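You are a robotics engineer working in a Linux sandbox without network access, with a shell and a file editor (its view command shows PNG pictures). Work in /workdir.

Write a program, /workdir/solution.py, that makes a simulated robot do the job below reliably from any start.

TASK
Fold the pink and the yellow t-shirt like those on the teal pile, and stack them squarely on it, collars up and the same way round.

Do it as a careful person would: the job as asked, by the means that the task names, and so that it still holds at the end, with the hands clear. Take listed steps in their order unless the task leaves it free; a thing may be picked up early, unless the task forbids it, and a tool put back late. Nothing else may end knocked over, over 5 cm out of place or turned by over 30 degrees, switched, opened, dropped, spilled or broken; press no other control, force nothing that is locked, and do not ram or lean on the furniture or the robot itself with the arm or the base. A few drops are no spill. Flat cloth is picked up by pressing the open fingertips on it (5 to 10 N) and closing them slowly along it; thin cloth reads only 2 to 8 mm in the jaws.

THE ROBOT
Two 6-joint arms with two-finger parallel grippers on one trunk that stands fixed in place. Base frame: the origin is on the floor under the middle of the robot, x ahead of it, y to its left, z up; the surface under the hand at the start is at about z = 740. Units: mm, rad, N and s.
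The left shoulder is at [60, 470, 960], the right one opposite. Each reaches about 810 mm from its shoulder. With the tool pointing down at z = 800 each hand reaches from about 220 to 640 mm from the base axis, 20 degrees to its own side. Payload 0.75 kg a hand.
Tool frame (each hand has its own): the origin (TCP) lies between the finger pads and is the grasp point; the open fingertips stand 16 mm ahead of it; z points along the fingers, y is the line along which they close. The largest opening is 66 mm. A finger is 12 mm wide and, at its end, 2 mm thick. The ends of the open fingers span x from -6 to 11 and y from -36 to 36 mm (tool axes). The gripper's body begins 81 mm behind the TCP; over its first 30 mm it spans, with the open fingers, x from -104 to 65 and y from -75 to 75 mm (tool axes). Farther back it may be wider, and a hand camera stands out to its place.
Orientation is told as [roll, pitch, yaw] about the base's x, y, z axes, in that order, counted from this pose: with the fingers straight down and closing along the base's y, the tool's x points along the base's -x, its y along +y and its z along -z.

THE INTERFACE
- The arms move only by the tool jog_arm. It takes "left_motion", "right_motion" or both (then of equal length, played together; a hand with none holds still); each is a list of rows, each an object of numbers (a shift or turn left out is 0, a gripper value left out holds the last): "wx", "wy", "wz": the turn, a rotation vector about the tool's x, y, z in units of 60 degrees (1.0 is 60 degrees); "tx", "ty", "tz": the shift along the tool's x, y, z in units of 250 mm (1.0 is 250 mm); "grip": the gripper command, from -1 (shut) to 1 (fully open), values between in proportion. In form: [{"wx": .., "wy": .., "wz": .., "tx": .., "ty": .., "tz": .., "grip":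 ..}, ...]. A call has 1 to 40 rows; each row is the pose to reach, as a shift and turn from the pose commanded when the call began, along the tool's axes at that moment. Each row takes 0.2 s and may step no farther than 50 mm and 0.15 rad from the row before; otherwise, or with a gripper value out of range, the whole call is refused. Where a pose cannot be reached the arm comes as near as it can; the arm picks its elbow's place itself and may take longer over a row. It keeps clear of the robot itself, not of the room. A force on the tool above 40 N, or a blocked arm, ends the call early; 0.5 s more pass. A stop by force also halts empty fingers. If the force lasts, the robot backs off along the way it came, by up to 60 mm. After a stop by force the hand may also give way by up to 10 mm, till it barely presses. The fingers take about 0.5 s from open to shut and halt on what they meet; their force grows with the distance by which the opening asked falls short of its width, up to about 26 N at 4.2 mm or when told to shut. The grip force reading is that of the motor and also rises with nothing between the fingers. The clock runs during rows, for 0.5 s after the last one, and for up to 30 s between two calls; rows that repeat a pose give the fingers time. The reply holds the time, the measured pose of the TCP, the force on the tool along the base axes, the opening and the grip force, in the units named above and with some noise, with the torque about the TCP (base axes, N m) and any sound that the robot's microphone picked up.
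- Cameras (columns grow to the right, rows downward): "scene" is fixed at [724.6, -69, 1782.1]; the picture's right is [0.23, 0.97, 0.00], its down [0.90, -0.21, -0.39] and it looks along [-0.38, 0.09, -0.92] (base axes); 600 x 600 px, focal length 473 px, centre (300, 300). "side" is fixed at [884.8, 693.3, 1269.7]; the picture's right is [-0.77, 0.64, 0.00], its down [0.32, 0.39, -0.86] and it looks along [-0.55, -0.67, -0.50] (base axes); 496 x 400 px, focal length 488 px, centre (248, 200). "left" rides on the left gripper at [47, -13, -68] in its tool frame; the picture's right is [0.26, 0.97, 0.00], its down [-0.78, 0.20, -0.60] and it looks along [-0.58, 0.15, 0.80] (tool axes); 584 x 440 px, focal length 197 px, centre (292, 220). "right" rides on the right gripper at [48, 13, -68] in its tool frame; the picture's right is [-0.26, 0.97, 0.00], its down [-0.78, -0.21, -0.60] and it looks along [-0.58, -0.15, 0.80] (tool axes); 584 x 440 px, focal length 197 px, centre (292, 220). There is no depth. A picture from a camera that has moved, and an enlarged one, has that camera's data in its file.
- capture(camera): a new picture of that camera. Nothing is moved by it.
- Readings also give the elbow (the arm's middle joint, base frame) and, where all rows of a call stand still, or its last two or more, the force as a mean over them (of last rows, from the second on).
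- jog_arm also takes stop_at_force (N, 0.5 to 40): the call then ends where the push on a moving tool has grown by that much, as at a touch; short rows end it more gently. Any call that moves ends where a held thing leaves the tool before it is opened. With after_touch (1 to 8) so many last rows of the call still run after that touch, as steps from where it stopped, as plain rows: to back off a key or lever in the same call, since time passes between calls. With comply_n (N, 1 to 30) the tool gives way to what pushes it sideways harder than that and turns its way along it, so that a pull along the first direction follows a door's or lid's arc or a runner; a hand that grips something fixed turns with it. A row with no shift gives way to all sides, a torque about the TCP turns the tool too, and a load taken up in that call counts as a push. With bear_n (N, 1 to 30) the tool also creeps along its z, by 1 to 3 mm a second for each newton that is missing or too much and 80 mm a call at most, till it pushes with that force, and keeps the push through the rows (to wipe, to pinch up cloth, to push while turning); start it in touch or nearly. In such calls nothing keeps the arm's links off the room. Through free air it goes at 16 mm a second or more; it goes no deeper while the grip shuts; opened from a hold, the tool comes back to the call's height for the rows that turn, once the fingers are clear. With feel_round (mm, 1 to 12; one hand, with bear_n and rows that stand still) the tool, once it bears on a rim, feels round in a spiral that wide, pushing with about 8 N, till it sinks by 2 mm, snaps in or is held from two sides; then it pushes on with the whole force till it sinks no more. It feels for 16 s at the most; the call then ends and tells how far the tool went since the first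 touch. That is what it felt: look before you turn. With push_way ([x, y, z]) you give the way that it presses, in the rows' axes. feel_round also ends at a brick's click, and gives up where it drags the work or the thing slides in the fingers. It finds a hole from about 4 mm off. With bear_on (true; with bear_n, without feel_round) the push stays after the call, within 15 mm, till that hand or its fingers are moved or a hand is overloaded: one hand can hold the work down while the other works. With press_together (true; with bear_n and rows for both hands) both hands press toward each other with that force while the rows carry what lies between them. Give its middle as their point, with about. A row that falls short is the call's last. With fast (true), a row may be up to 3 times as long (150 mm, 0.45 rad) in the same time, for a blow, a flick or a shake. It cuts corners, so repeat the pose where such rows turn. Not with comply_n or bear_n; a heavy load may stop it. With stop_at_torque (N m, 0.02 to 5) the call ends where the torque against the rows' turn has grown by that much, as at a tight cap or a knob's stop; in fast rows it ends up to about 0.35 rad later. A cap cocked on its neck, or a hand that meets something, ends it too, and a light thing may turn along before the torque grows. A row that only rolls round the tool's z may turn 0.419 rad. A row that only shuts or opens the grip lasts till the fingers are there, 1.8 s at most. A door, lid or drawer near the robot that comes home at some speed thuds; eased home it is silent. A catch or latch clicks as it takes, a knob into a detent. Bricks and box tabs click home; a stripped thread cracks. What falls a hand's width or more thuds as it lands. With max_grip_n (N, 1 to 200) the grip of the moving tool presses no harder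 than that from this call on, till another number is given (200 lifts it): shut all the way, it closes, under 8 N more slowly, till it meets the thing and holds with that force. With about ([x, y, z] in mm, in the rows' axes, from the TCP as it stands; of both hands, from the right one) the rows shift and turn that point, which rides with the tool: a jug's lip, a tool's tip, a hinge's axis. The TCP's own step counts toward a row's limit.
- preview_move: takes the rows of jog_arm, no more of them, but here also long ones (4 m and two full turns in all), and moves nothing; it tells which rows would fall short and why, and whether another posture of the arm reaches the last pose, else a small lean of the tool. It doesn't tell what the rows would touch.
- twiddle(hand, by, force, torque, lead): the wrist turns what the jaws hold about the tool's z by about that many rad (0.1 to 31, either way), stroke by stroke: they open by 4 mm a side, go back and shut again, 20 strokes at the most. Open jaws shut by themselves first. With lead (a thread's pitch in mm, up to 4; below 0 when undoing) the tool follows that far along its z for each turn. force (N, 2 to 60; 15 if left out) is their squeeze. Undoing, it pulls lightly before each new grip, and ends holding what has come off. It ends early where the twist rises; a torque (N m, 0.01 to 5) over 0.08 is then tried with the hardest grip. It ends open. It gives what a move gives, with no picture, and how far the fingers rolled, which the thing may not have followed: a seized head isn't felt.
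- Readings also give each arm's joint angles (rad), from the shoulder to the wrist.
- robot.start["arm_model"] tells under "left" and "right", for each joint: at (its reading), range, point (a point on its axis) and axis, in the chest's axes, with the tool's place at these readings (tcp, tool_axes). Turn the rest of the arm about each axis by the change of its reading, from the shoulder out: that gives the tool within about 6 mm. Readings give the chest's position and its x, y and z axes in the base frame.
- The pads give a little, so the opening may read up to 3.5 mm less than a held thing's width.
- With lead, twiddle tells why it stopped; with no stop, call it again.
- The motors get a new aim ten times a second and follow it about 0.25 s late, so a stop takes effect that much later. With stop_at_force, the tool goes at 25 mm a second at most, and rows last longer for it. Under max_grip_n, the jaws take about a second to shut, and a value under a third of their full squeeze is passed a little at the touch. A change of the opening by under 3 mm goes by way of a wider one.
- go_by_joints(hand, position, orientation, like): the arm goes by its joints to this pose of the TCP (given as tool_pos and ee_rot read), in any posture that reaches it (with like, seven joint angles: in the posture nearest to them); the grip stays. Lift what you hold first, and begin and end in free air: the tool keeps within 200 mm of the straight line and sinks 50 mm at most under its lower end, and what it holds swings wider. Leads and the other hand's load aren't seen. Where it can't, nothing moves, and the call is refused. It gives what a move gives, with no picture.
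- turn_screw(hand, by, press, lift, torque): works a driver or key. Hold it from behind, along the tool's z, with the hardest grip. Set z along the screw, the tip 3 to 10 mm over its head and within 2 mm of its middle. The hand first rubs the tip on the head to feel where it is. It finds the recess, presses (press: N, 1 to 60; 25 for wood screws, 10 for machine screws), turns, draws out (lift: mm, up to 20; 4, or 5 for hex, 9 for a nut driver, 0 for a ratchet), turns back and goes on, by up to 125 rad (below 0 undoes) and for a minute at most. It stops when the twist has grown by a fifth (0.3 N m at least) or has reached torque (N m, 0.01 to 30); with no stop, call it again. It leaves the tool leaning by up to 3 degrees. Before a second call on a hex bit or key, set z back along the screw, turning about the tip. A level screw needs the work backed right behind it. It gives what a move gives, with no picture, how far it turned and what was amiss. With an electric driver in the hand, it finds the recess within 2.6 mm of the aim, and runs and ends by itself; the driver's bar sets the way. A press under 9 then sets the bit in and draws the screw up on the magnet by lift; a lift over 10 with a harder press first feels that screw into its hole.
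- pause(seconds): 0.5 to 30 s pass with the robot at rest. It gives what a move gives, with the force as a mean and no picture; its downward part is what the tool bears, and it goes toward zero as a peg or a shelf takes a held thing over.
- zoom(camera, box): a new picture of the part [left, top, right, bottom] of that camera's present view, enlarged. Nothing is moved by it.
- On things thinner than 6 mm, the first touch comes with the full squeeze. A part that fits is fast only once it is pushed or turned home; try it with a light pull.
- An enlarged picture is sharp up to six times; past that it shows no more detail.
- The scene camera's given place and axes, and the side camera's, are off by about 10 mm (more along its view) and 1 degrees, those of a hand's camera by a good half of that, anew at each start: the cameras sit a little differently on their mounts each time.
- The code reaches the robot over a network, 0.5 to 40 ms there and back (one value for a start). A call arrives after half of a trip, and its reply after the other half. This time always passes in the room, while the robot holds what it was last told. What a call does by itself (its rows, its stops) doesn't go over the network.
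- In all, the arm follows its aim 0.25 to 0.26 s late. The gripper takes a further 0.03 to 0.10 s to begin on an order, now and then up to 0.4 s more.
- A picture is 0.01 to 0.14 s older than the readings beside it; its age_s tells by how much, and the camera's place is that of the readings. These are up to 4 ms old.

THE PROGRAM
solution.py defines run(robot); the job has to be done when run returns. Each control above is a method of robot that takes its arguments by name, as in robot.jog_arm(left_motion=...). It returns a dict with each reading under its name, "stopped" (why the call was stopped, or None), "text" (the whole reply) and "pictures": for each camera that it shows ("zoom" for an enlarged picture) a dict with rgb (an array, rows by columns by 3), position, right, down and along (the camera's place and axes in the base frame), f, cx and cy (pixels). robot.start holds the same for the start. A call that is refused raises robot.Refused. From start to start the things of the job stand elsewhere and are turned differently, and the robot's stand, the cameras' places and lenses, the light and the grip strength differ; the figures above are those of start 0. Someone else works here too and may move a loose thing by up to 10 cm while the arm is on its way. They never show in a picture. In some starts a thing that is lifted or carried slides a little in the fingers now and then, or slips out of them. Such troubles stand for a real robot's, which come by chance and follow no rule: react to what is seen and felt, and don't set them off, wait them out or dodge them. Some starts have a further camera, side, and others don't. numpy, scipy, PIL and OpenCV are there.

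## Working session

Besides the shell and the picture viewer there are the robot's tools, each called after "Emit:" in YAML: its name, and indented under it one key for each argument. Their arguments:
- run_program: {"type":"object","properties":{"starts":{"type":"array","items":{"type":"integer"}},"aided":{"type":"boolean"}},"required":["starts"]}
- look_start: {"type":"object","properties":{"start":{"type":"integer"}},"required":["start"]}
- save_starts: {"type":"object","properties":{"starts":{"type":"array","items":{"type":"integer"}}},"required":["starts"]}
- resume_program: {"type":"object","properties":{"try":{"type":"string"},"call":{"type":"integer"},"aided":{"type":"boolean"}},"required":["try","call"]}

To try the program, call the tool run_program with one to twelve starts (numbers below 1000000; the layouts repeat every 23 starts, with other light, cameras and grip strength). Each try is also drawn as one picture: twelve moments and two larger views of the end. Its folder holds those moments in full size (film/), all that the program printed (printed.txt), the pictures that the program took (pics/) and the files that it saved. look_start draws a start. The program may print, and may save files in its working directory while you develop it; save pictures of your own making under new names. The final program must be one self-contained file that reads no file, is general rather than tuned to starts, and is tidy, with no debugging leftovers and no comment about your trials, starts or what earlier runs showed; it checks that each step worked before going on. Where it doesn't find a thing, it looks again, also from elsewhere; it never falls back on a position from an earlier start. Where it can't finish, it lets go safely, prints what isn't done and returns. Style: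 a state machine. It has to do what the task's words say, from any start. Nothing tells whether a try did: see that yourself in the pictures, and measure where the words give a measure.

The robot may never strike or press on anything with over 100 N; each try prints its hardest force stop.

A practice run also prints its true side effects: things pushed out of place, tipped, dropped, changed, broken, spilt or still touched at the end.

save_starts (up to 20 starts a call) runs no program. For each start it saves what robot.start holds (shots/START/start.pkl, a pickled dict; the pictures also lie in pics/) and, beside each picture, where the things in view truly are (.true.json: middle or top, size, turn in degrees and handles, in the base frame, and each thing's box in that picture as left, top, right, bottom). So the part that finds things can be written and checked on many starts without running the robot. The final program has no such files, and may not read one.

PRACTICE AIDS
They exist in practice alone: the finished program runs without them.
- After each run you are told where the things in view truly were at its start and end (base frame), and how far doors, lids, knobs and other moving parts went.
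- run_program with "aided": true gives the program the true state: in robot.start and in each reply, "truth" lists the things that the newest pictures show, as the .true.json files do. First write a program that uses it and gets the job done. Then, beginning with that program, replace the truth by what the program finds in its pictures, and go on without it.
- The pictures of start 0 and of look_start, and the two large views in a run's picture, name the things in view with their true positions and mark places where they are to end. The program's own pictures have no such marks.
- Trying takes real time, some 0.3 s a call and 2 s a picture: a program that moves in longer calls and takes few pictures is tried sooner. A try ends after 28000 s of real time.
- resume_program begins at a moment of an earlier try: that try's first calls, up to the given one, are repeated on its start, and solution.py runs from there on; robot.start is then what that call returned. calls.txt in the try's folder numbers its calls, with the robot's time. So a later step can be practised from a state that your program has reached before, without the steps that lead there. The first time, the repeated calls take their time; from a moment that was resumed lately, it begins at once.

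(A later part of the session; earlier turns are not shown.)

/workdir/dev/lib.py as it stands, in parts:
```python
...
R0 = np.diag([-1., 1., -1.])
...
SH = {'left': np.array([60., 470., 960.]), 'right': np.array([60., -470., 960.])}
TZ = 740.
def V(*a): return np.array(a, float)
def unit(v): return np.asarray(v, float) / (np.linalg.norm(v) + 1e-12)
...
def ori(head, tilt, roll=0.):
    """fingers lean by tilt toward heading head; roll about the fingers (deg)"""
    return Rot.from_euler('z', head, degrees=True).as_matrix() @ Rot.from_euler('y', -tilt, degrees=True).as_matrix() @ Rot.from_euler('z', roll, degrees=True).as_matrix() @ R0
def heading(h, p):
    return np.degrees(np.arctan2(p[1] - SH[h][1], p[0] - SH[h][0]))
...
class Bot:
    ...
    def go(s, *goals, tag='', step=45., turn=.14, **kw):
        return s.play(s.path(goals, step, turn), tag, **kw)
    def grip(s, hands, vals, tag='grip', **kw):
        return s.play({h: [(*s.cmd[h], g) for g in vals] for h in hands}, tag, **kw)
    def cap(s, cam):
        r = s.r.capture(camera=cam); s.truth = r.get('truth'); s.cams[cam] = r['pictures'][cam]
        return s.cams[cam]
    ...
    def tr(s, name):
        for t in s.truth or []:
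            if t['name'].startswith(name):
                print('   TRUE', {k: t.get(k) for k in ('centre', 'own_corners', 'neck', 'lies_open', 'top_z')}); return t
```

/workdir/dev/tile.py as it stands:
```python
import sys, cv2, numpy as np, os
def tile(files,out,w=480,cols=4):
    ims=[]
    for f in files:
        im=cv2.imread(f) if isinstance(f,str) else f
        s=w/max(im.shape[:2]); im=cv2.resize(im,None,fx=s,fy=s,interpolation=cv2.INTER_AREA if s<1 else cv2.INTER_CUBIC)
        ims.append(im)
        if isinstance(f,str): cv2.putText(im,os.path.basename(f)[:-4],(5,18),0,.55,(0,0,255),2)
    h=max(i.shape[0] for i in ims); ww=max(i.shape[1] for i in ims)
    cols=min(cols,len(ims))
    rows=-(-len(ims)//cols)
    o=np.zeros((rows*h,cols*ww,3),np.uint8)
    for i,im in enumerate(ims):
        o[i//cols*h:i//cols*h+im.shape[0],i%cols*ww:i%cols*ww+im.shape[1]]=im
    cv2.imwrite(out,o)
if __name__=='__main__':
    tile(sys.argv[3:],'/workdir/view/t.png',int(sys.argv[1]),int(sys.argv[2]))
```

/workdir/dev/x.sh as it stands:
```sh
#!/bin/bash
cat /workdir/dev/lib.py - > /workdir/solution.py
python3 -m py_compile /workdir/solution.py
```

```bash
cd /workdir; python3 dev/tile.py 520 3 $(ls runs/004_start0/pics/*.png | grep -v 000_)
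```

```text
(no output)
```

View /workdir/view/t.png

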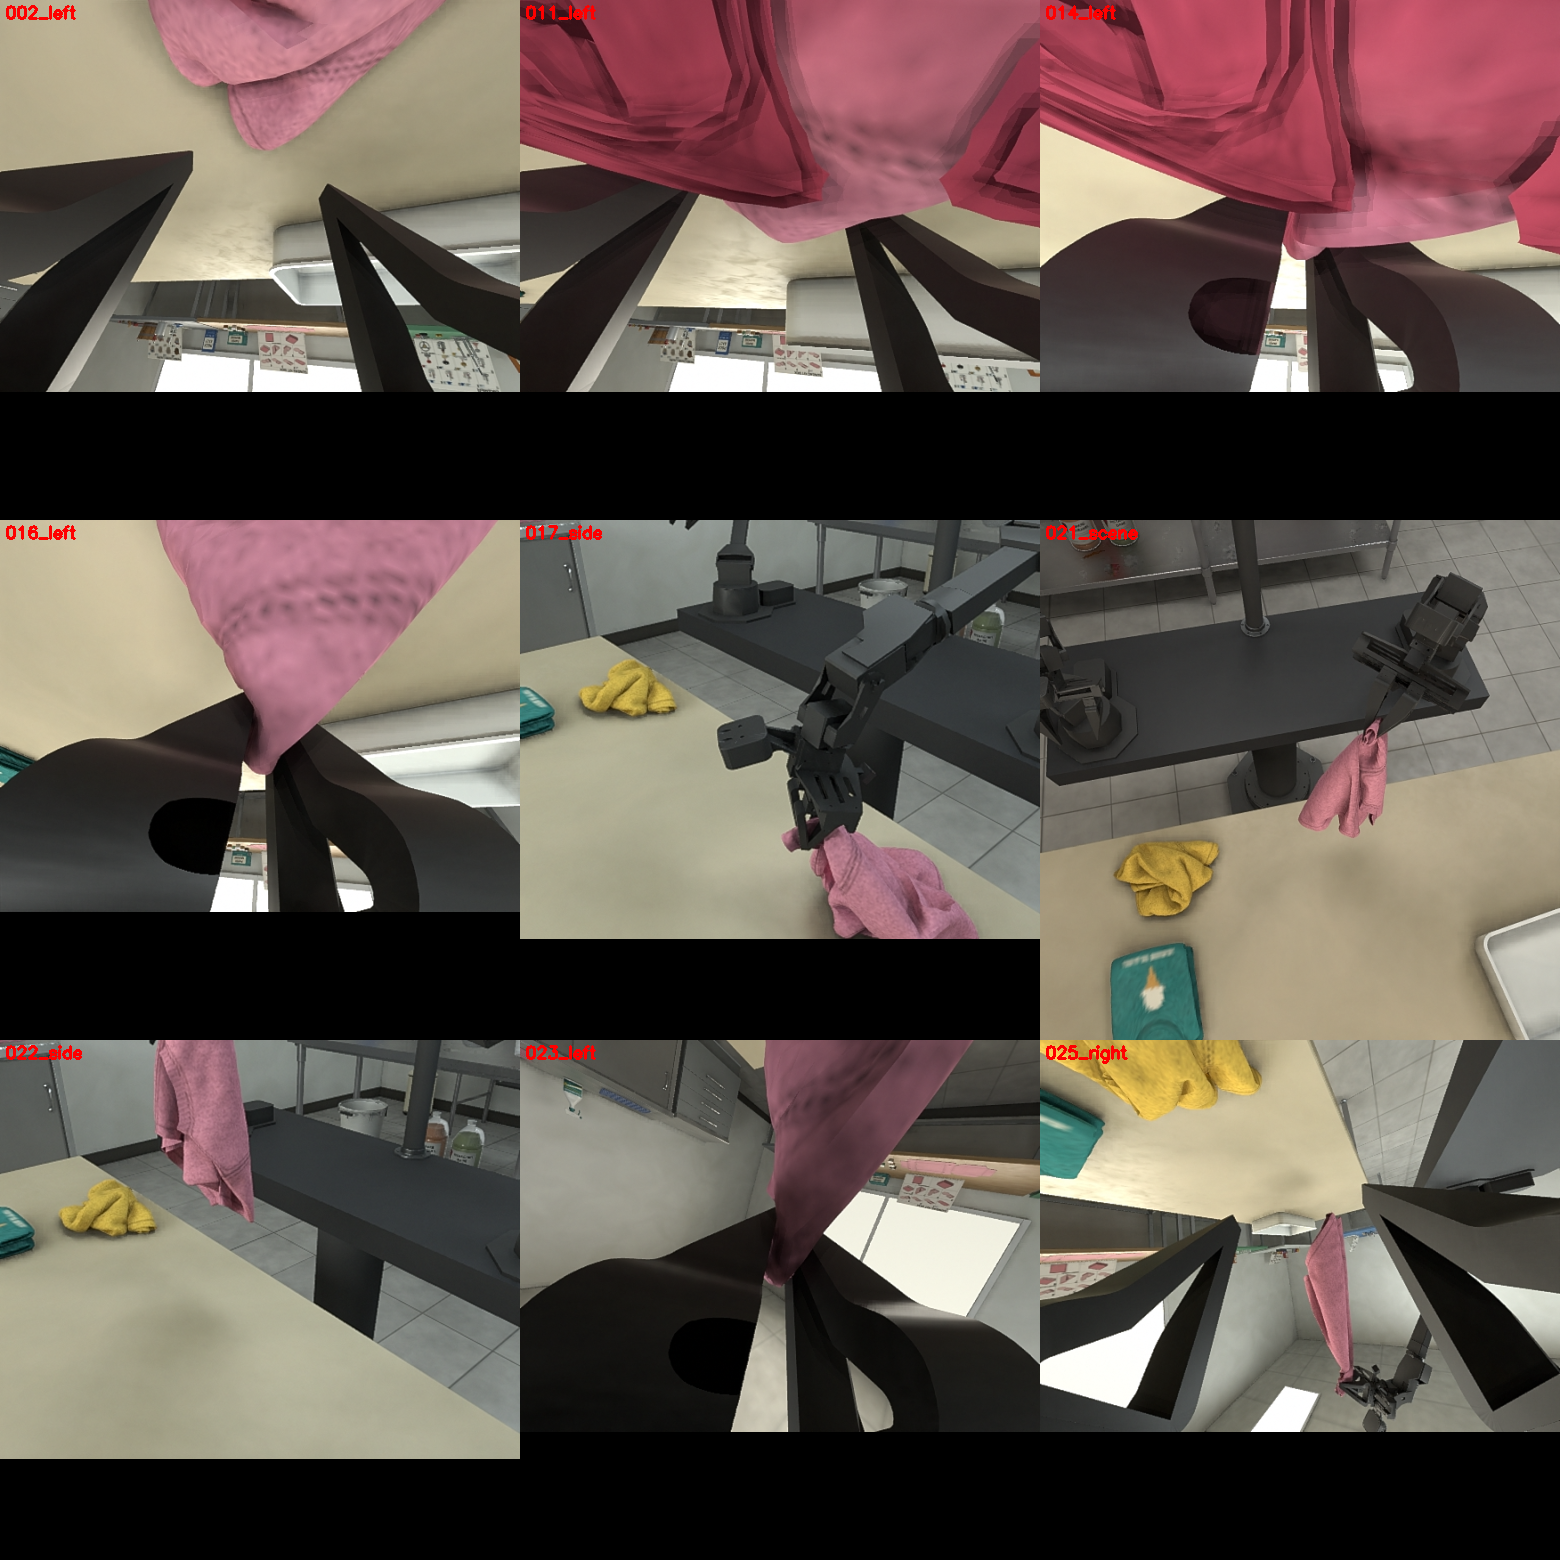

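```bash
cd /workdir; cat runs/004_start0/calls.txt | tail -3; dev/x.sh <<'E'
def run(robot):
    b=Bot(robot)
    R=ori(55,80,0)
    b.go({'left':((420,0,1330),ori(-50,75)),'right':((270,-150,920),R)},{'n':4},tag='near')
    b.cap('right'); t=b.tr('pink')
    C=V(*t['own_corners'][2])
    # turn the shirt so that corner 2 faces the right hand
    b.go({'left':((430,60,1330),ori(-5,75))},{'n':5},tag='turn')
    b.cap('right'); t=b.tr('pink'); b.cap('side')
    C=V(*t['own_corners'][2])
    R=ori(heading('right',C)-10,80,0)
    b.go({'right':(C-R[:,2]*80-V(0,0,50),R)},{'right':(C-V(0,0,50),R)},{'right':(C+V(0,0,5),R),'n':2},tag='in')
    b.cap('right'); b.cap('side')
    b.grip(['right'],[-1])
    b.cap('right')
    RL=ori(-70,60);RR=ori(70,60)
    b.go({'left':((500,170,1200),RL),'right':((500,-170,1200),RR)},tag='spread')
    b.cap('scene');b.tr('pink')
    for w in (190,205,215,225):
        b.go({'left':((500,w,1200),RL),'right':((500,-w,1200),RR)},tag='spread')
    b.cap('scene');b.tr('pink');b.cap('side');b.cap('left');b.cap('right')
E
(for i in $(seq 20); do top -bn1 | head -10 | tail -8; sleep 8; done > /tmp/top.log 2>&1 &)
```

```text
20 21.5 s capture
21 24.1 s jog_arm
22 24.1 s capture
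```

Emit:
resume_program:
  try: "004_start0"
  call: 22
  aided: true

```text
start 0: the program ran to its end; ended at 36 s after 20 calls; force stops 0; side effects: pink shirt is still touched; picture: runs/005_start0/film.png
truly, at the start (base frame, mm): pink t-shirt middle [500.0, 438.0, 766.0], its own corners (two of the hem, then the upper outer ends) [[518.0, 437.0, 741.0], [469.0, 482.0, 741.0], [438.0, 510.0, 745.0], [584.0, 386.0, 741.0]], the middle of its top edge [467.0, 548.0, 741.0], 24% lying open; yellow t-shirt middle [464.0, -340.0, 766.0], its own corners (two of the hem, then the upper outer ends) [[450.0, -327.0, 741.0], [456.0, -393.0, 741.0], [460.0, -435.0, 745.0], [437.0, -245.0, 741.0]], the middle of its top edge [413.0, -444.0, 741.0], 24% lying open
truly, at the end (base frame, mm): pink t-shirt middle [493.0, 252.0, 980.0], its own corners (two of the hem, then the upper outer ends) [[558.0, 203.0, 932.0], [425.0, 231.0, 769.0], [475.0, 313.0, 771.0], [503.0, 233.0, 1191.0]], the middle of its top edge [557.0, 240.0, 994.0], 12% lying open; yellow t-shirt middle [464.0, -340.0, 766.0], its own corners (two of the hem, then the upper outer ends) [[450.0, -327.0, 741.0], [456.0, -393.0, 741.0], [460.0, -435.0, 745.0], [437.0, -245.0, 741.0]], the middle of its top edge [413.0, -444.0, 741.0], 24% lying open
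[8|26.0] near l:[ 423.5   -4.6 1320.8] e[ 3.5 -4.6 -9.2] a1.2 F[ 10.9 -14.1  12.1] w4.8 r:[ 287.8 -179.2  936.2] e[ 17.8 -29.2  16.2] a4.9 F[ 1.1 -0.4  6. ] w66.1  ['right hand out of reach, approached as far as the arm can: row 5 (row 5: joint 6 at its end (1 is at the shoulder); short by 31.0 mm and 0.087 rad)']
   TRUE {'centre': [422.0, 17.0, 1083.0], 'own_corners': [[499.0, -5.0, 1034.0], [370.0, -29.0, 872.0], [381.0, 68.0, 873.0], [439.0, 5.0, 1295.0]], 'neck': [484.0, 28.0, 1095.0], 'lies_open': 0.12, 'top_z': 1338.0}
[20|28.8] turn l:[ 423.7   63.6 1339.4] e[-6.3  3.6  9.4] a1.3 F[ -4.   11.7 -10.4] w5.0  
   TRUE {'centre': [422.0, 80.0, 1091.0], 'own_corners': [[490.0, 123.0, 1043.0], [417.0, 13.0, 879.0], [358.0, 84.0, 882.0], [445.0, 79.0, 1303.0]], 'neck': [453.0, 133.0, 1104.0], 'lies_open': 0.11, 'top_z': 1347.0}
[24|29.5] in r:[ 287.4 -172.6  929.3] e[ -70.6 -256.6   42.3] a7.1 F[-2.2 -5.2  5.1] w66.1  ['right hand out of reach, approached as far as the arm can: row 1 (row 1: joint 6 at its end (1 is at the shoulder); short by 34.0 mm and 0.035 rad)']
[30|30.7] grip r:[ 286.9 -171.2  930. ] e[-0.5  1.4  0.7] a0.5 F[-3.7 -4.2  4.2] w0.0  
[44|33.4] spread l:[ 495.6  173.9 1205.7] e[-4.4  3.9  5.7] a1.0 F[-11.1   3.3  -6.3] w4.9 r:[ 496.7 -165.2 1196.8] e[-3.3  4.8 -3.2] a0.6 F[-11.7  -3.5  -6.6] w0.0  
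   TRUE {'centre': [501.0, 211.0, 985.0], 'own_corners': [[557.0, 152.0, 936.0], [447.0, 216.0, 771.0], [501.0, 289.0, 779.0], [499.0, 180.0, 1195.0]], 'neck': [555.0, 191.0, 999.0], 'lies_open': 0.11, 'top_z': 1237.0}
[48|34.2] spread l:[ 502.   192.3 1200.8] e[2.  2.3 0.8] a1.0 F[12.2 -4.3  5.5] w4.9 r:[ 503.8 -184.4 1190.4] e[ 3.8  5.6 -9.6] a1.1 F[12.8  4.   4.6] w0.0  
[51|34.9] spread l:[ 501.   207.4 1199.5] e[ 1.   2.4 -0.5] a1.1 F[12.2 -4.5  5.3] w4.9 r:[ 504.2 -199.1 1191. ] e[ 4.2  5.9 -9. ] a1.1 F[13.1  3.5  4.4] w0.0  
[54|35.6] spread l:[ 500.7  217.6 1200.1] e[0.7 2.6 0.1] a1.1 F[12.7 -3.5  5.7] w4.9 r:[ 503.9 -208.9 1190.8] e[ 3.9  6.1 -9.2] a1.2 F[12.6  4.5  4.8] w0.0  
[58|36.4] spread l:[ 500.6  227.7 1200. ] e[0.6 2.7 0. ] a1.2 F[12.7 -3.2  4.4] w4.9 r:[ 503.8 -219.6 1191.7] e[ 3.8  5.4 -8.3] a1.1 F[13.4  3.8  4.9] w0.0  
   TRUE {'centre': [493.0, 250.0, 980.0], 'own_corners': [[556.0, 199.0, 932.0], [427.0, 227.0, 769.0], [474.0, 306.0, 770.0], [504.0, 233.0, 1191.0]], 'neck': [556.0, 236.0, 994.0], 'lies_open': 0.11, 'top_z': 1232.0}
```

```bash
cd /workdir; grep -E "Cpu|python" /tmp/top.log | head -20; cat >> dev/lib.py <<'E'
UP, FORE, HAND, BEND = 305.9, 300., 200., 0.1974
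def ik(h, p, R):
    """joint angles (waist, shoulder, elbow, forearm roll, wrist, tool roll) with |forearm roll| <= 90 deg, or None"""
    w = np.asarray(p, float) - R[:, 2] * HAND - SH[h]
    d = np.linalg.norm(w)
    if d > UP + FORE - 3: return None
    q1 = np.arctan2(w[1], w[0]); aim = np.arctan2(np.hypot(w[0], w[1]), w[2])
    q2 = aim - np.arccos((UP**2 + d * d - FORE**2) / (2 * UP * d)) - BEND
    fa = aim + np.arccos((FORE**2 + d * d - UP**2) / (2 * FORE * d))
    F = Rot.from_euler('ZY', [q1, fa]).as_matrix()
    a, b, c = Rot.from_matrix(F.T @ R).as_euler('ZYZ')
    if abs(a) > np.pi / 2: a, b, c = a - np.sign(a) * np.pi, -b, c - np.sign(c) * np.pi
    if q2 > 1.21 or fa - q2 > 3.05 or not -1.8 < b < 2.17: return None
    return V(q1, q2, fa - q2, a, b, c)
def rad(h, p, tilt, roll=0., off=0.):
    return V(*p), ori(heading(h, p) + off, tilt, roll)
E
cd dev; python3 -c "
from lib import *
np.set_printoptions(precision=3)
print(ik('right',[348.4, -40.7, 965.6],Rot.from_euler('xyz',[-0.018, 0.016, 0.007]).as_matrix()@R0))
print(ik('left',[371.8, 292.5, 1017.3],Rot.from_euler('xyz',[0.009, 0.018, -0.002]).as_matrix()@R0))
for z in (752,800,850,900,1000,1100,1200,1300,1400):
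    o=[]
    for t in (0,15,30,45,60,75,90):
        ok=[r for r in range(100,830,5) if ik('right',*rad('right',(60+r,-470,z),t)) is not None]
        sg=[r for r in ok if abs(ik('right',*rad('right',(60+r,-470,z),t))[4])<.05]
        o.append(f'{t}:{min(ok)}-{max(ok)}({sg[0] if sg else 0})' if ok else '-')
    print(z,*o)
"
```

```text
%Cpu(s):  0.0 us,  2.3 sy,  0.0 ni, 93.2 id,  0.0 wa,  0.0 hi,  0.0 si,  4.5 st 
%Cpu(s):  0.0 us,  2.4 sy,  0.0 ni, 90.2 id,  0.0 wa,  0.0 hi,  0.0 si,  7.3 st 
%Cpu(s):  0.0 us,  2.4 sy,  0.0 ni, 95.2 id,  0.0 wa,  0.0 hi,  0.0 si,  2.4 st 
%Cpu(s): 19.0 us,  4.8 sy,  0.0 ni, 35.7 id,  7.1 wa,  0.0 hi,  7.1 si, 26.2 st 
 1237 agent     20   0  344752  69188  37316 D  43.6   1.7   0:00.82 python3.13
  440 root      20   0   22404  16680   5548 S   4.8   0.4   0:04.72 python3.13
%Cpu(s):  2.4 us,  0.0 sy,  0.0 ni, 90.5 id,  0.0 wa,  0.0 hi,  0.0 si,  7.1 st 
%Cpu(s):  0.0 us,  2.4 sy,  0.0 ni, 95.1 id,  0.0 wa,  0.0 hi,  0.0 si,  2.4 st 
%Cpu(s):  0.0 us,  2.3 sy,  0.0 ni, 95.3 id,  0.0 wa,  0.0 hi,  0.0 si,  2.3 st 
%Cpu(s):  0.0 us,  4.5 sy,  0.0 ni, 88.6 id,  0.0 wa,  0.0 hi,  0.0 si,  6.8 st 
%Cpu(s):  0.0 us,  2.4 sy,  0.0 ni, 92.9 id,  0.0 wa,  0.0 hi,  0.0 si,  4.8 st 
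%Cpu(s):  0.0 us,  0.0 sy,  0.0 ni,100.0 id,  0.0 wa,  0.0 hi,  0.0 si,  0.0 st 
%Cpu(s):  2.3 us,  4.5 sy,  0.0 ni, 90.9 id,  0.0 wa,  0.0 hi,  0.0 si,  2.3 st 
%Cpu(s):  2.4 us,  2.4 sy,  0.0 ni, 92.7 id,  0.0 wa,  0.0 hi,  0.0 si,  2.4 st 
%Cpu(s):  2.3 us,  2.3 sy,  0.0 ni, 93.0 id,  0.0 wa,  0.0 hi,  0.0 si,  2.3 st 
%Cpu(s):  2.4 us,  0.0 sy,  0.0 ni, 97.6 id,  0.0 wa,  0.0 hi,  0.0 si,  0.0 st 
%Cpu(s):  0.0 us,  2.4 sy,  0.0 ni, 97.6 id,  0.0 wa,  0.0 hi,  0.0 si,  0.0 st 
%Cpu(s):  0.0 us,  2.4 sy,  0.0 ni, 95.2 id,  0.0 wa,  0.0 hi,  0.0 si,  2.4 st 
%Cpu(s):  0.0 us,  2.4 sy,  0.0 ni, 95.2 id,  0.0 wa,  0.0 hi,  0.0 si,  2.4 st 
%Cpu(s):  0.0 us,  0.0 sy,  0.0 ni,100.0 id,  0.0 wa,  0.0 hi,  0.0 si,  0.0 st 
[0.978 0.615 0.973 0.003 1.578 0.971]
[-0.517  0.019  1.691 -0.001  1.452 -0.515]
752 0:100-595(100) 15:140-645(245) 30:185-685(440) 45:200-715(610) 60:100-730(125) 75:100-710(0) 90:430-655(0)
800 0:100-600(0) 15:135-650(0) 30:190-695(360) 45:230-735(575) 60:100-750(715) 75:100-750(0) 90:100-715(0)
850 0:100-595(0) 15:100-645(0) 30:165-695(0) 45:225-740(515) 60:265-765(695) 75:100-770(0) 90:100-755(0)
900 0:100-585(0) 15:100-635(0) 30:100-690(0) 45:100-735(250) 60:255-770(655) 75:100-785(775) 90:100-780(0)
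1000 0:100-550(0) 15:100-605(0) 30:100-660(0) 45:145-715(0) 60:175-755(315) 75:195-785(225) 90:100-800(0)
1100 0:100-495(0) 15:100-550(0) 30:100-615(0) 45:145-670(0) 60:175-725(0) 75:195-760(320) 90:200-785(225)
1200 0:110-390(0) 15:100-470(0) 30:100-535(0) 45:145-605(0) 60:175-670(0) 75:195-720(0) 90:200-750(295)
1300 - 15:235-255(0) 30:100-415(0) 45:145-500(0) 60:175-585(0) 75:195-650(0) 90:200-695(0)
1400 - - - 45:145-300(0) 60:175-440(0) 75:195-540(0) 90:200-610(0)
```

```bash
cd /workdir; cat >> dev/lib.py <<'E'
def pinch_ori(h, P, yaw=None):
    """least tilt that reaches P; yaw: closing direction (deg)"""
    for tilt in (0, 10, 20, 30, 40, 45, 50):
        hd = heading(h, P)
        if yaw is not None:
            off = (yaw - 90 - hd + 90) % 180 - 90
            lim = 90 if tilt <= 10 else 45 if tilt <= 20 else 0
            hd += np.clip(off, -lim, lim)
        R = ori(hd, tilt)
        tcp = V(P[0], P[1], TZ) - R[:, 2] * 16
        out = unit(V(*(tcp - SH[h])[:2], 0)) * 8
        if ik(h, tcp + out, R) is not None and ik(h, tcp + out + V(0, 0, 60), R) is not None: return tcp, R
def pinch(b, pts, press=3., rows=5):
    g = {h: pinch_ori(h, *a) for h, a in pts.items()}
    b.go({h: (p + V(0, 0, 70), R, 1) for h, (p, R) in g.items()}, {**{h: (p + V(0, 0, 12), R) for h, (p, R) in g.items()}}, {**{h: (p - V(0, 0, press), R) for h, (p, R) in g.items()}, 'n': 2}, tag='down')
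    b.grip(list(g), list(np.linspace(.6, -1, rows)) + [-1])
    return g
E
dev/x.sh <<'E'
def run(robot):
    print(time.strftime('%X'))
    b=Bot(robot); b.truth=robot.start['truth']; t=b.tr('pink')
    g=pinch(b,{'left':(V(*t['own_corners'][3]),)})
    p,R=g['left']
    b.go({'left':(p+V(0,0,150),R)},{'left':rad('left',(480,300,1300),75)},{'left':rad('left',(460,-10,1330),85),'right':rad('right',(330,-160,930),55)},{'n':4},tag='lift')
    b.cap('right'); t=b.tr('pink'); b.cap('side')
    C=V(*t['own_corners'][2])
    p,R=rad('right',C,55)
    b.go({'right':(C-R[:,2]*60-V(0,0,85),R)},{'right':(C-V(0,0,50),R)},{'right':(C+V(0,0,5),R),'n':2},tag='in')
    b.cap('right'); b.cap('side'); b.tr('pink')
    b.grip(['right'],[-1])
    b.cap('right')
    W=lambda x,w,z,t:{'left':rad('left',(x,w,z),t),'right':rad('right',(x,-w,z),t)}
    b.go(W(500,170,1200,60),tag='spread')
    b.cap('scene');b.tr('pink')
    for w in (195,210,220):
        b.go(W(500,w,1200,60),tag='spread')
    b.cap('scene');b.tr('pink');b.cap('side');b.cap('left');b.cap('right')
    print(time.strftime('%X'))
E
```

```text
(no output)
```

Emit:
run_program:
  starts: [2,15,7]
  aided: true

```text
start 2: the program ran to its end; ended at 29 s after 19 calls; force stops 0; side effects: pink shirt is still touched; picture: runs/006_start2/film.png
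truly, at the start (base frame, mm): pink t-shirt middle [501.0, 382.0, 766.0], its own corners (two of the hem, then the upper outer ends) [[520.0, 378.0, 741.0], [479.0, 431.0, 741.0], [453.0, 464.0, 745.0], [576.0, 316.0, 741.0]], the middle of its top edge [487.0, 496.0, 741.0], 24% lying open; yellow t-shirt middle [427.0, -301.0, 766.0], its own corners (two of the hem, then the upper outer ends) [[416.0, -285.0, 741.0], [412.0, -352.0, 741.0], [409.0, -394.0, 745.0], [414.0, -202.0, 741.0]], the middle of its top edge [362.0, -396.0, 741.0], 24% lying open
truly, at the end (base frame, mm): pink t-shirt middle [493.0, 195.0, 979.0], its own corners (two of the hem, then the upper outer ends) [[410.0, 163.0, 939.0], [485.0, 226.0, 764.0], [526.0, 216.0, 764.0], [500.0, 205.0, 1189.0]], the middle of its top edge [515.0, 135.0, 989.0], 12% lying open; yellow t-shirt middle [427.0, -301.0, 766.0], its own corners (two of the hem, then the upper outer ends) [[416.0, -285.0, 741.0], [412.0, -352.0, 741.0], [409.0, -394.0, 745.0], [414.0, -202.0, 741.0]], the middle of its top edge [362.0, -396.0, 741.0], 24% lying open
["right hand out of reach, approached as far as the arm can: row 23 (row 23: the arm can't take that pose from this posture; short by 5.0 mm and 0.035 rad)"]
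   TRUE {'centre': [464.0, -23.0, 1101.0], 'own_corners': [[402.0, -76.0, 1055.0], [461.0, 1.0, 881.0], [524.0, -27.0, 895.0], [458.0, -3.0, 1311.0]], 'neck': [444.0, -73.0, 1119.0], 'lies_open': 0.11, 'top_z': 1349.0}
[82|23.0] in r:[519.3 -27.8 884.3] e[ -4.7  -0.8 -15.7] a2.0 F[-2.5  0.2 -6.5] w66.4  
   TRUE {'centre': [467.0, 7.0, 1101.0], 'own_corners': [[434.0, -66.0, 1049.0], [431.0, 52.0, 885.0], [521.0, 53.0, 900.0], [459.0, -3.0, 1312.0]], 'neck': [472.0, -53.0, 1113.0], 'lies_open': 0.12, 'top_z': 1350.0}
[87|24.1] grip r:[519.9 -28.1 884.8] e[ -4.1  -1.1 -15.2] a2.0 F[-1.5  1.1 -5.1] w0.0  
[96|25.9] spread l:[ 494.8  125.3 1226.3] e[ -5.2 -44.7  26.3] a6.6 F[10.2 -9.7  5.6] w6.3 r:[ 506.8 -125.4 1092.9] e[   6.8   44.6 -107.1] a5.3 F[-0.5  1.5 -6.4] w0.0  ['right hand out of reach, approached as far as the arm can: row 6 (row 6: joint 4, 6 at its end (1 is at the shoulder); short by 20.0 mm and 0.035 rad)']
   TRUE {'centre': [496.0, 120.0, 1004.0], 'own_corners': [[426.0, 72.0, 956.0], [495.0, 183.0, 793.0], [547.0, 162.0, 798.0], [494.0, 108.0, 1216.0]], 'neck': [510.0, 59.0, 1011.0], 'lies_open': 0.13, 'top_z': 1254.0}
[107|26.8] spread l:[ 498.1  173.8 1210.1] e[ -1.9 -21.2  10.1] a2.7 F[ 9.2 -6.8  4.2] w6.3 r:[ 503.4 -168.8 1156.3] e[  3.4  26.2 -43.7] a3.8 F[-0.9 -0.1 -5.4] w0.0  ['right hand out of reach, approached as far as the arm can: row 2 (row 2: joint 4, 6 at its end (1 is at the shoulder); short by 10.0 mm and 0.017 rad)']
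[113|27.8] spread l:[ 499.7  209.8 1200.5] e[-0.3 -0.2  0.5] a0.4 F[ 8.9 -7.   3.6] w6.3 r:[ 501.9 -190.5 1178.6] e[  1.9  19.5 -21.4] a3.5 F[ 1.2  1.9 -4.3] w0.0  ['right hand out of reach, approached as far as the arm can: row 2 (row 2: joint 4, 6 at its end (1 is at the shoulder); short by 29.0 mm and 0.052 rad)']
[116|28.6] spread l:[ 499.5  219.5 1199.5] e[-0.5 -0.5 -0.5] a0.5 F[ 9.9 -6.2  4.5] w6.3 r:[ 502.4 -204.1 1186. ] e[  2.4  15.9 -14. ] a3.3 F[ 1.2 -0.3 -6.5] w0.0  ['right hand out of reach, approached as far as the arm can: row 1 (row 1: joint 4, 6 at its end (1 is at the shoulder); short by 22.0 mm and 0.052 rad)']
   TRUE {'centre': [493.0, 194.0, 979.0], 'own_corners': [[412.0, 158.0, 939.0], [487.0, 225.0, 764.0], [530.0, 212.0, 764.0], [500.0, 205.0, 1189.0]], 'neck': [512.0, 135.0, 990.0], 'lies_open': 0.12, 'top_z': 1228.0}
13:07:56

start 15: the program ran to its end; ended at 25 s after 19 calls; force stops 0; side effects: pink shirt is still touched; picture: runs/006_start15/film.png
truly, at the start (base frame, mm): pink t-shirt middle [441.0, 371.0, 766.0], its own corners (two of the hem, then the upper outer ends) [[460.0, 367.0, 741.0], [418.0, 419.0, 741.0], [392.0, 452.0, 745.0], [516.0, 306.0, 741.0]], the middle of its top edge [426.0, 485.0, 741.0], 24% lying open; yellow t-shirt middle [434.0, -359.0, 766.0], its own corners (two of the hem, then the upper outer ends) [[421.0, -346.0, 741.0], [427.0, -413.0, 741.0], [432.0, -454.0, 745.0], [406.0, -264.0, 741.0]], the middle of its top edge [386.0, -463.0, 741.0], 24% lying open
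truly, at the end (base frame, mm): pink t-shirt middle [500.0, 213.0, 976.0], its own corners (two of the hem, then the upper outer ends) [[481.0, 127.0, 938.0], [457.0, 253.0, 758.0], [521.0, 207.0, 766.0], [515.0, 216.0, 1185.0]], the middle of its top edge [569.0, 211.0, 984.0], 13% lying open; yellow t-shirt middle [434.0, -359.0, 766.0], its own corners (two of the hem, then the upper outer ends) [[421.0, -346.0, 741.0], [427.0, -413.0, 741.0], [432.0, -454.0, 745.0], [406.0, -264.0, 741.0]], the middle of its top edge [386.0, -463.0, 741.0], 24% lying open
  ["right hand out of reach, approached as far as the arm can: row 23 (row 23: the arm can't take that pose from this posture; short by 3.0 mm and 0.035 rad)"]
   TRUE {'centre': [482.0, 5.0, 1102.0], 'own_corners': [[415.0, -52.0, 1054.0], [478.0, 26.0, 881.0], [538.0, -25.0, 900.0], [483.0, 14.0, 1313.0]], 'neck': [543.0, 28.0, 1117.0], 'lies_open': 0.12, 'top_z': 1344.0}
[71|18.7] in r:[533.4 -27.6 887.1] e[ -4.6  -2.6 -17.9] a2.1 F[-1.1 -0.2 -5.5] w66.1  
   TRUE {'centre': [485.0, 27.0, 1102.0], 'own_corners': [[415.0, -23.0, 1046.0], [479.0, 71.0, 885.0], [547.0, 25.0, 900.0], [483.0, 14.0, 1314.0]], 'neck': [542.0, 50.0, 1119.0], 'lies_open': 0.11, 'top_z': 1344.0}
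[76|20.0] grip r:[534.3 -27.5 888.7] e[ -3.7  -2.5 -16.3] a1.8 F[ 1.5  3.8 -5.1] w0.0  
[85|21.8] spread l:[ 494.   124.8 1226. ] e[ -6.  -45.2  26. ] a6.8 F[10.6 -9.2  4.7] w6.3 r:[ 514.7 -123.3 1088.5] e[  14.7   46.7 -111.5] a5.0 F[ 6.   4.5 -2. ] w0.0  ['right hand out of reach, approached as far as the arm can: row 6 (row 6: joint 4, 6 at its end (1 is at the shoulder); short by 31.0 mm and 0.035 rad)']
   TRUE {'centre': [523.0, 180.0, 1010.0], 'own_corners': [[499.0, 262.0, 979.0], [546.0, 285.0, 811.0], [570.0, 227.0, 808.0], [511.0, 119.0, 1212.0]], 'neck': [589.0, 173.0, 1026.0], 'lies_open': 0.16, 'top_z': 1250.0}
[93|22.8] spread l:[ 497.9  172.  1210. ] e[ -2.1 -23.   10. ] a3.0 F[ 9.5 -8.5  4.9] w6.3 r:[ 508.1 -162.6 1140. ] e[  8.1  32.4 -60. ] a4.3 F[ 1.4  0.1 -5.9] w0.0  ['right hand out of reach, approached as far as the arm can: row 2 (row 2: joint 4, 6 at its end (1 is at the shoulder); short by 22.0 mm and 0.035 rad)']
[98|23.7] spread l:[ 499.   210.5 1200.6] e[-1.   0.5  0.6] a0.2 F[ 9.3 -5.9  5.1] w6.3 r:[ 505.  -188.8 1169.7] e[  5.   21.2 -30.3] a3.6 F[ 0.9 -0.1 -5.2] w0.0  ['right hand out of reach, approached as far as the arm can: row 2 (row 2: joint 4, 6 at its end (1 is at the shoulder); short by 38.0 mm and 0.052 rad)']
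[106|24.6] spread l:[ 499.4  220.2 1199.8] e[-0.6  0.2 -0.2] a0.5 F[10.  -6.7  6. ] w6.3 r:[ 503.9 -206.6 1184.1] e[  3.9  13.4 -15.9] a3.1 F[ 0.4  1.2 -4.3] w0.0  ['right hand out of reach, approached as far as the arm can: row 1 (row 1: joint 4, 6 at its end (1 is at the shoulder); short by 21.0 mm and 0.052 rad)']
   TRUE {'centre': [500.0, 213.0, 976.0], 'own_corners': [[487.0, 125.0, 938.0], [458.0, 258.0, 758.0], [526.0, 211.0, 765.0], [515.0, 216.0, 1185.0]], 'neck': [565.0, 213.0, 983.0], 'lies_open': 0.12, 'top_z': 1225.0}
13:07:51

start 7: the program ran to its end; ended at 29 s after 19 calls; force stops 0; side effects: pink shirt is still touched; picture: runs/006_start7/film.png
truly, at the start (base frame, mm): pink t-shirt middle [518.0, 436.0, 766.0], its own corners (two of the hem, then the upper outer ends) [[535.0, 426.0, 741.0], [511.0, 489.0, 741.0], [496.0, 528.0, 745.0], [570.0, 351.0, 741.0]], the middle of its top edge [538.0, 549.0, 741.0], 24% lying open; yellow t-shirt middle [496.0, -322.0, 766.0], its own corners (two of the hem, then the upper outer ends) [[481.0, -310.0, 741.0], [493.0, -376.0, 741.0], [502.0, -417.0, 745.0], [459.0, -230.0, 741.0]], the middle of its top edge [456.0, -431.0, 741.0], 24% lying open
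truly, at the end (base frame, mm): pink t-shirt middle [508.0, 57.0, 1084.0], its own corners (two of the hem, then the upper outer ends) [[450.0, 33.0, 994.0], [489.0, -199.0, 1177.0], [515.0, -49.0, 876.0], [513.0, 212.0, 1188.0]], the middle of its top edge [556.0, 166.0, 995.0], 20% lying open; yellow t-shirt middle [496.0, -322.0, 766.0], its own corners (two of the hem, then the upper outer ends) [[481.0, -310.0, 741.0], [493.0, -376.0, 741.0], [502.0, -417.0, 745.0], [459.0, -230.0, 741.0]], the middle of its top edge [456.0, -431.0, 741.0], 24% lying open
of reach, approached as far as the arm can: row 24 (row 24: the arm can't take that pose from this posture; short by 10.0 mm and 0.157 rad)"]
   TRUE {'centre': [484.0, -30.0, 1110.0], 'own_corners': [[414.0, -49.0, 1046.0], [473.0, -18.0, 892.0], [499.0, -25.0, 907.0], [473.0, -24.0, 1320.0]], 'neck': [545.0, -37.0, 1130.0], 'lies_open': 0.13, 'top_z': 1349.0}
[107|23.2] in r:[497.9 -28.2 896.8] e[ -1.1  -3.2 -15.2] a1.5 F[ 0.4 -0.2 -6.1] w65.9  
   TRUE {'centre': [486.0, -25.0, 1112.0], 'own_corners': [[400.0, -41.0, 1049.0], [472.0, -21.0, 901.0], [502.0, -23.0, 908.0], [473.0, -24.0, 1320.0]], 'neck': [540.0, -30.0, 1129.0], 'lies_open': 0.12, 'top_z': 1350.0}
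[115|24.4] grip r:[497.8 -28.1 897.3] e[ -1.2  -3.1 -14.7] a1.8 F[ 8.5 -7.4 -0.7] w0.0  
[123|25.7] spread l:[ 481.4   72.3 1257.3] e[-18.6 -97.7  57.3] a14.7 F[  9.9 -10.2   5.8] w7.1 r:[ 499.2  -93.1 1039.5] e[  -0.8   76.9 -160.5] a7.8 F[11.6  4.4 -1.8] w0.0  ['right hand out of reach, approached as far as the arm can: row 4 (row 4: joint 4, 6 at its end (1 is at the shoulder); short by 9.0 mm and 0.017 rad)']
   TRUE {'centre': [490.0, -55.0, 1126.0], 'own_corners': [[460.0, -1.0, 981.0], [488.0, -96.0, 1043.0], [499.0, -204.0, 970.0], [493.0, 63.0, 1249.0]], 'neck': [542.0, 3.0, 1062.0], 'lies_open': 0.16, 'top_z': 1280.0}
[131|26.9] spread l:[ 491.4  149.4 1223.3] e[ -8.6 -45.6  23.3] a6.5 F[ 9.2 -8.4  4.6] w7.1 r:[ 500.9 -148.7 1112.9] e[  0.9  46.3 -87.1] a6.0 F[ 0.1  1.1 -6.6] w0.0  ['right hand out of reach, approached as far as the arm can: row 3 (row 3: joint 4, 6 at its end (1 is at the shoulder); short by 17.0 mm and 0.035 rad)']
[135|27.9] spread l:[ 497.5  189.  1210.4] e[ -2.5 -21.   10.4] a2.6 F[10.7 -6.4  4.2] w7.1 r:[ 499.9 -169.3 1144.4] e[ -0.1  40.7 -55.6] a5.6 F[ 0.  -0.2 -5.8] w0.0  ['right hand out of reach, approached as far as the arm can: row 2 (row 2: joint 4, 6 at its end (1 is at the shoulder); short by 37.0 mm and 0.052 rad)']
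[139|28.8] spread l:[ 501.   217.8 1199.9] e[ 1.  -2.2 -0.1] a0.3 F[ 9.9 -6.4  4.8] w7.2 r:[ 501.  -196.8 1173.8] e[  1.   23.2 -26.2] a3.9 F[ 3.9  2.9 -2.2] w0.0  ['right hand out of reach, approached as far as the arm can: row 2 (row 2: joint 4, 6 at its end (1 is at the shoulder); short by 35.0 mm and 0.07 rad)']
   TRUE {'centre': [507.0, 58.0, 1084.0], 'own_corners': [[455.0, 33.0, 994.0], [489.0, -199.0, 1177.0], [517.0, -48.0, 877.0], [513.0, 212.0, 1189.0]], 'neck': [555.0, 165.0, 995.0], 'lies_open': 0.2, 'top_z': 1222.0}
13:08:19
```

```bash
cd /workdir; head -5 runs/006_start2/printed.txt; python3 dev/tile.py 400 4 $(ls runs/006_start7/pics/*.png | grep -v 000_) $(ls runs/006_start2/pics/*.png | grep -v 000_ | head -4)  $(ls runs/006_start15/pics/*right.png | grep -v 000_ | head -2)
```

```text
13:05:57
   TRUE {'centre': [501.0, 382.0, 766.0], 'own_corners': [[520.0, 378.0, 741.0], [479.0, 431.0, 741.0], [453.0, 464.0, 745.0], [576.0, 316.0, 741.0]], 'neck': [487.0, 496.0, 741.0], 'lies_open': 0.24, 'top_z': 813.0}
[4|3.0] down l:[575.8 312.6 759.7] e[-0.2 -3.4  6.7] a0.3 F[-9.6  2.8  9.8] w66.0  
[45|15.1] grip l:[580.1 316.2 759.2] e[4.1 0.2 6.2] a0.6 F[-6.   2.8  6.8] w6.6  
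[69|20.3] lift l:[ 462.9   20.5 1319. ] e[  2.9  30.5 -11. ] a3.7 F[ -8.6  10.8 -11.3] w6.3 r:[ 323.4 -136.3  934. ] e[-6.6 23.7  4. ] a9.7 F[ 4.3  8.5 -1.1] w66.4  ["right hand out of reach, approached as far as the arm can: row 23 (row 23: the arm can't take that pose from this posture; short by 5.0 mm and 0.035 rad)"]
```

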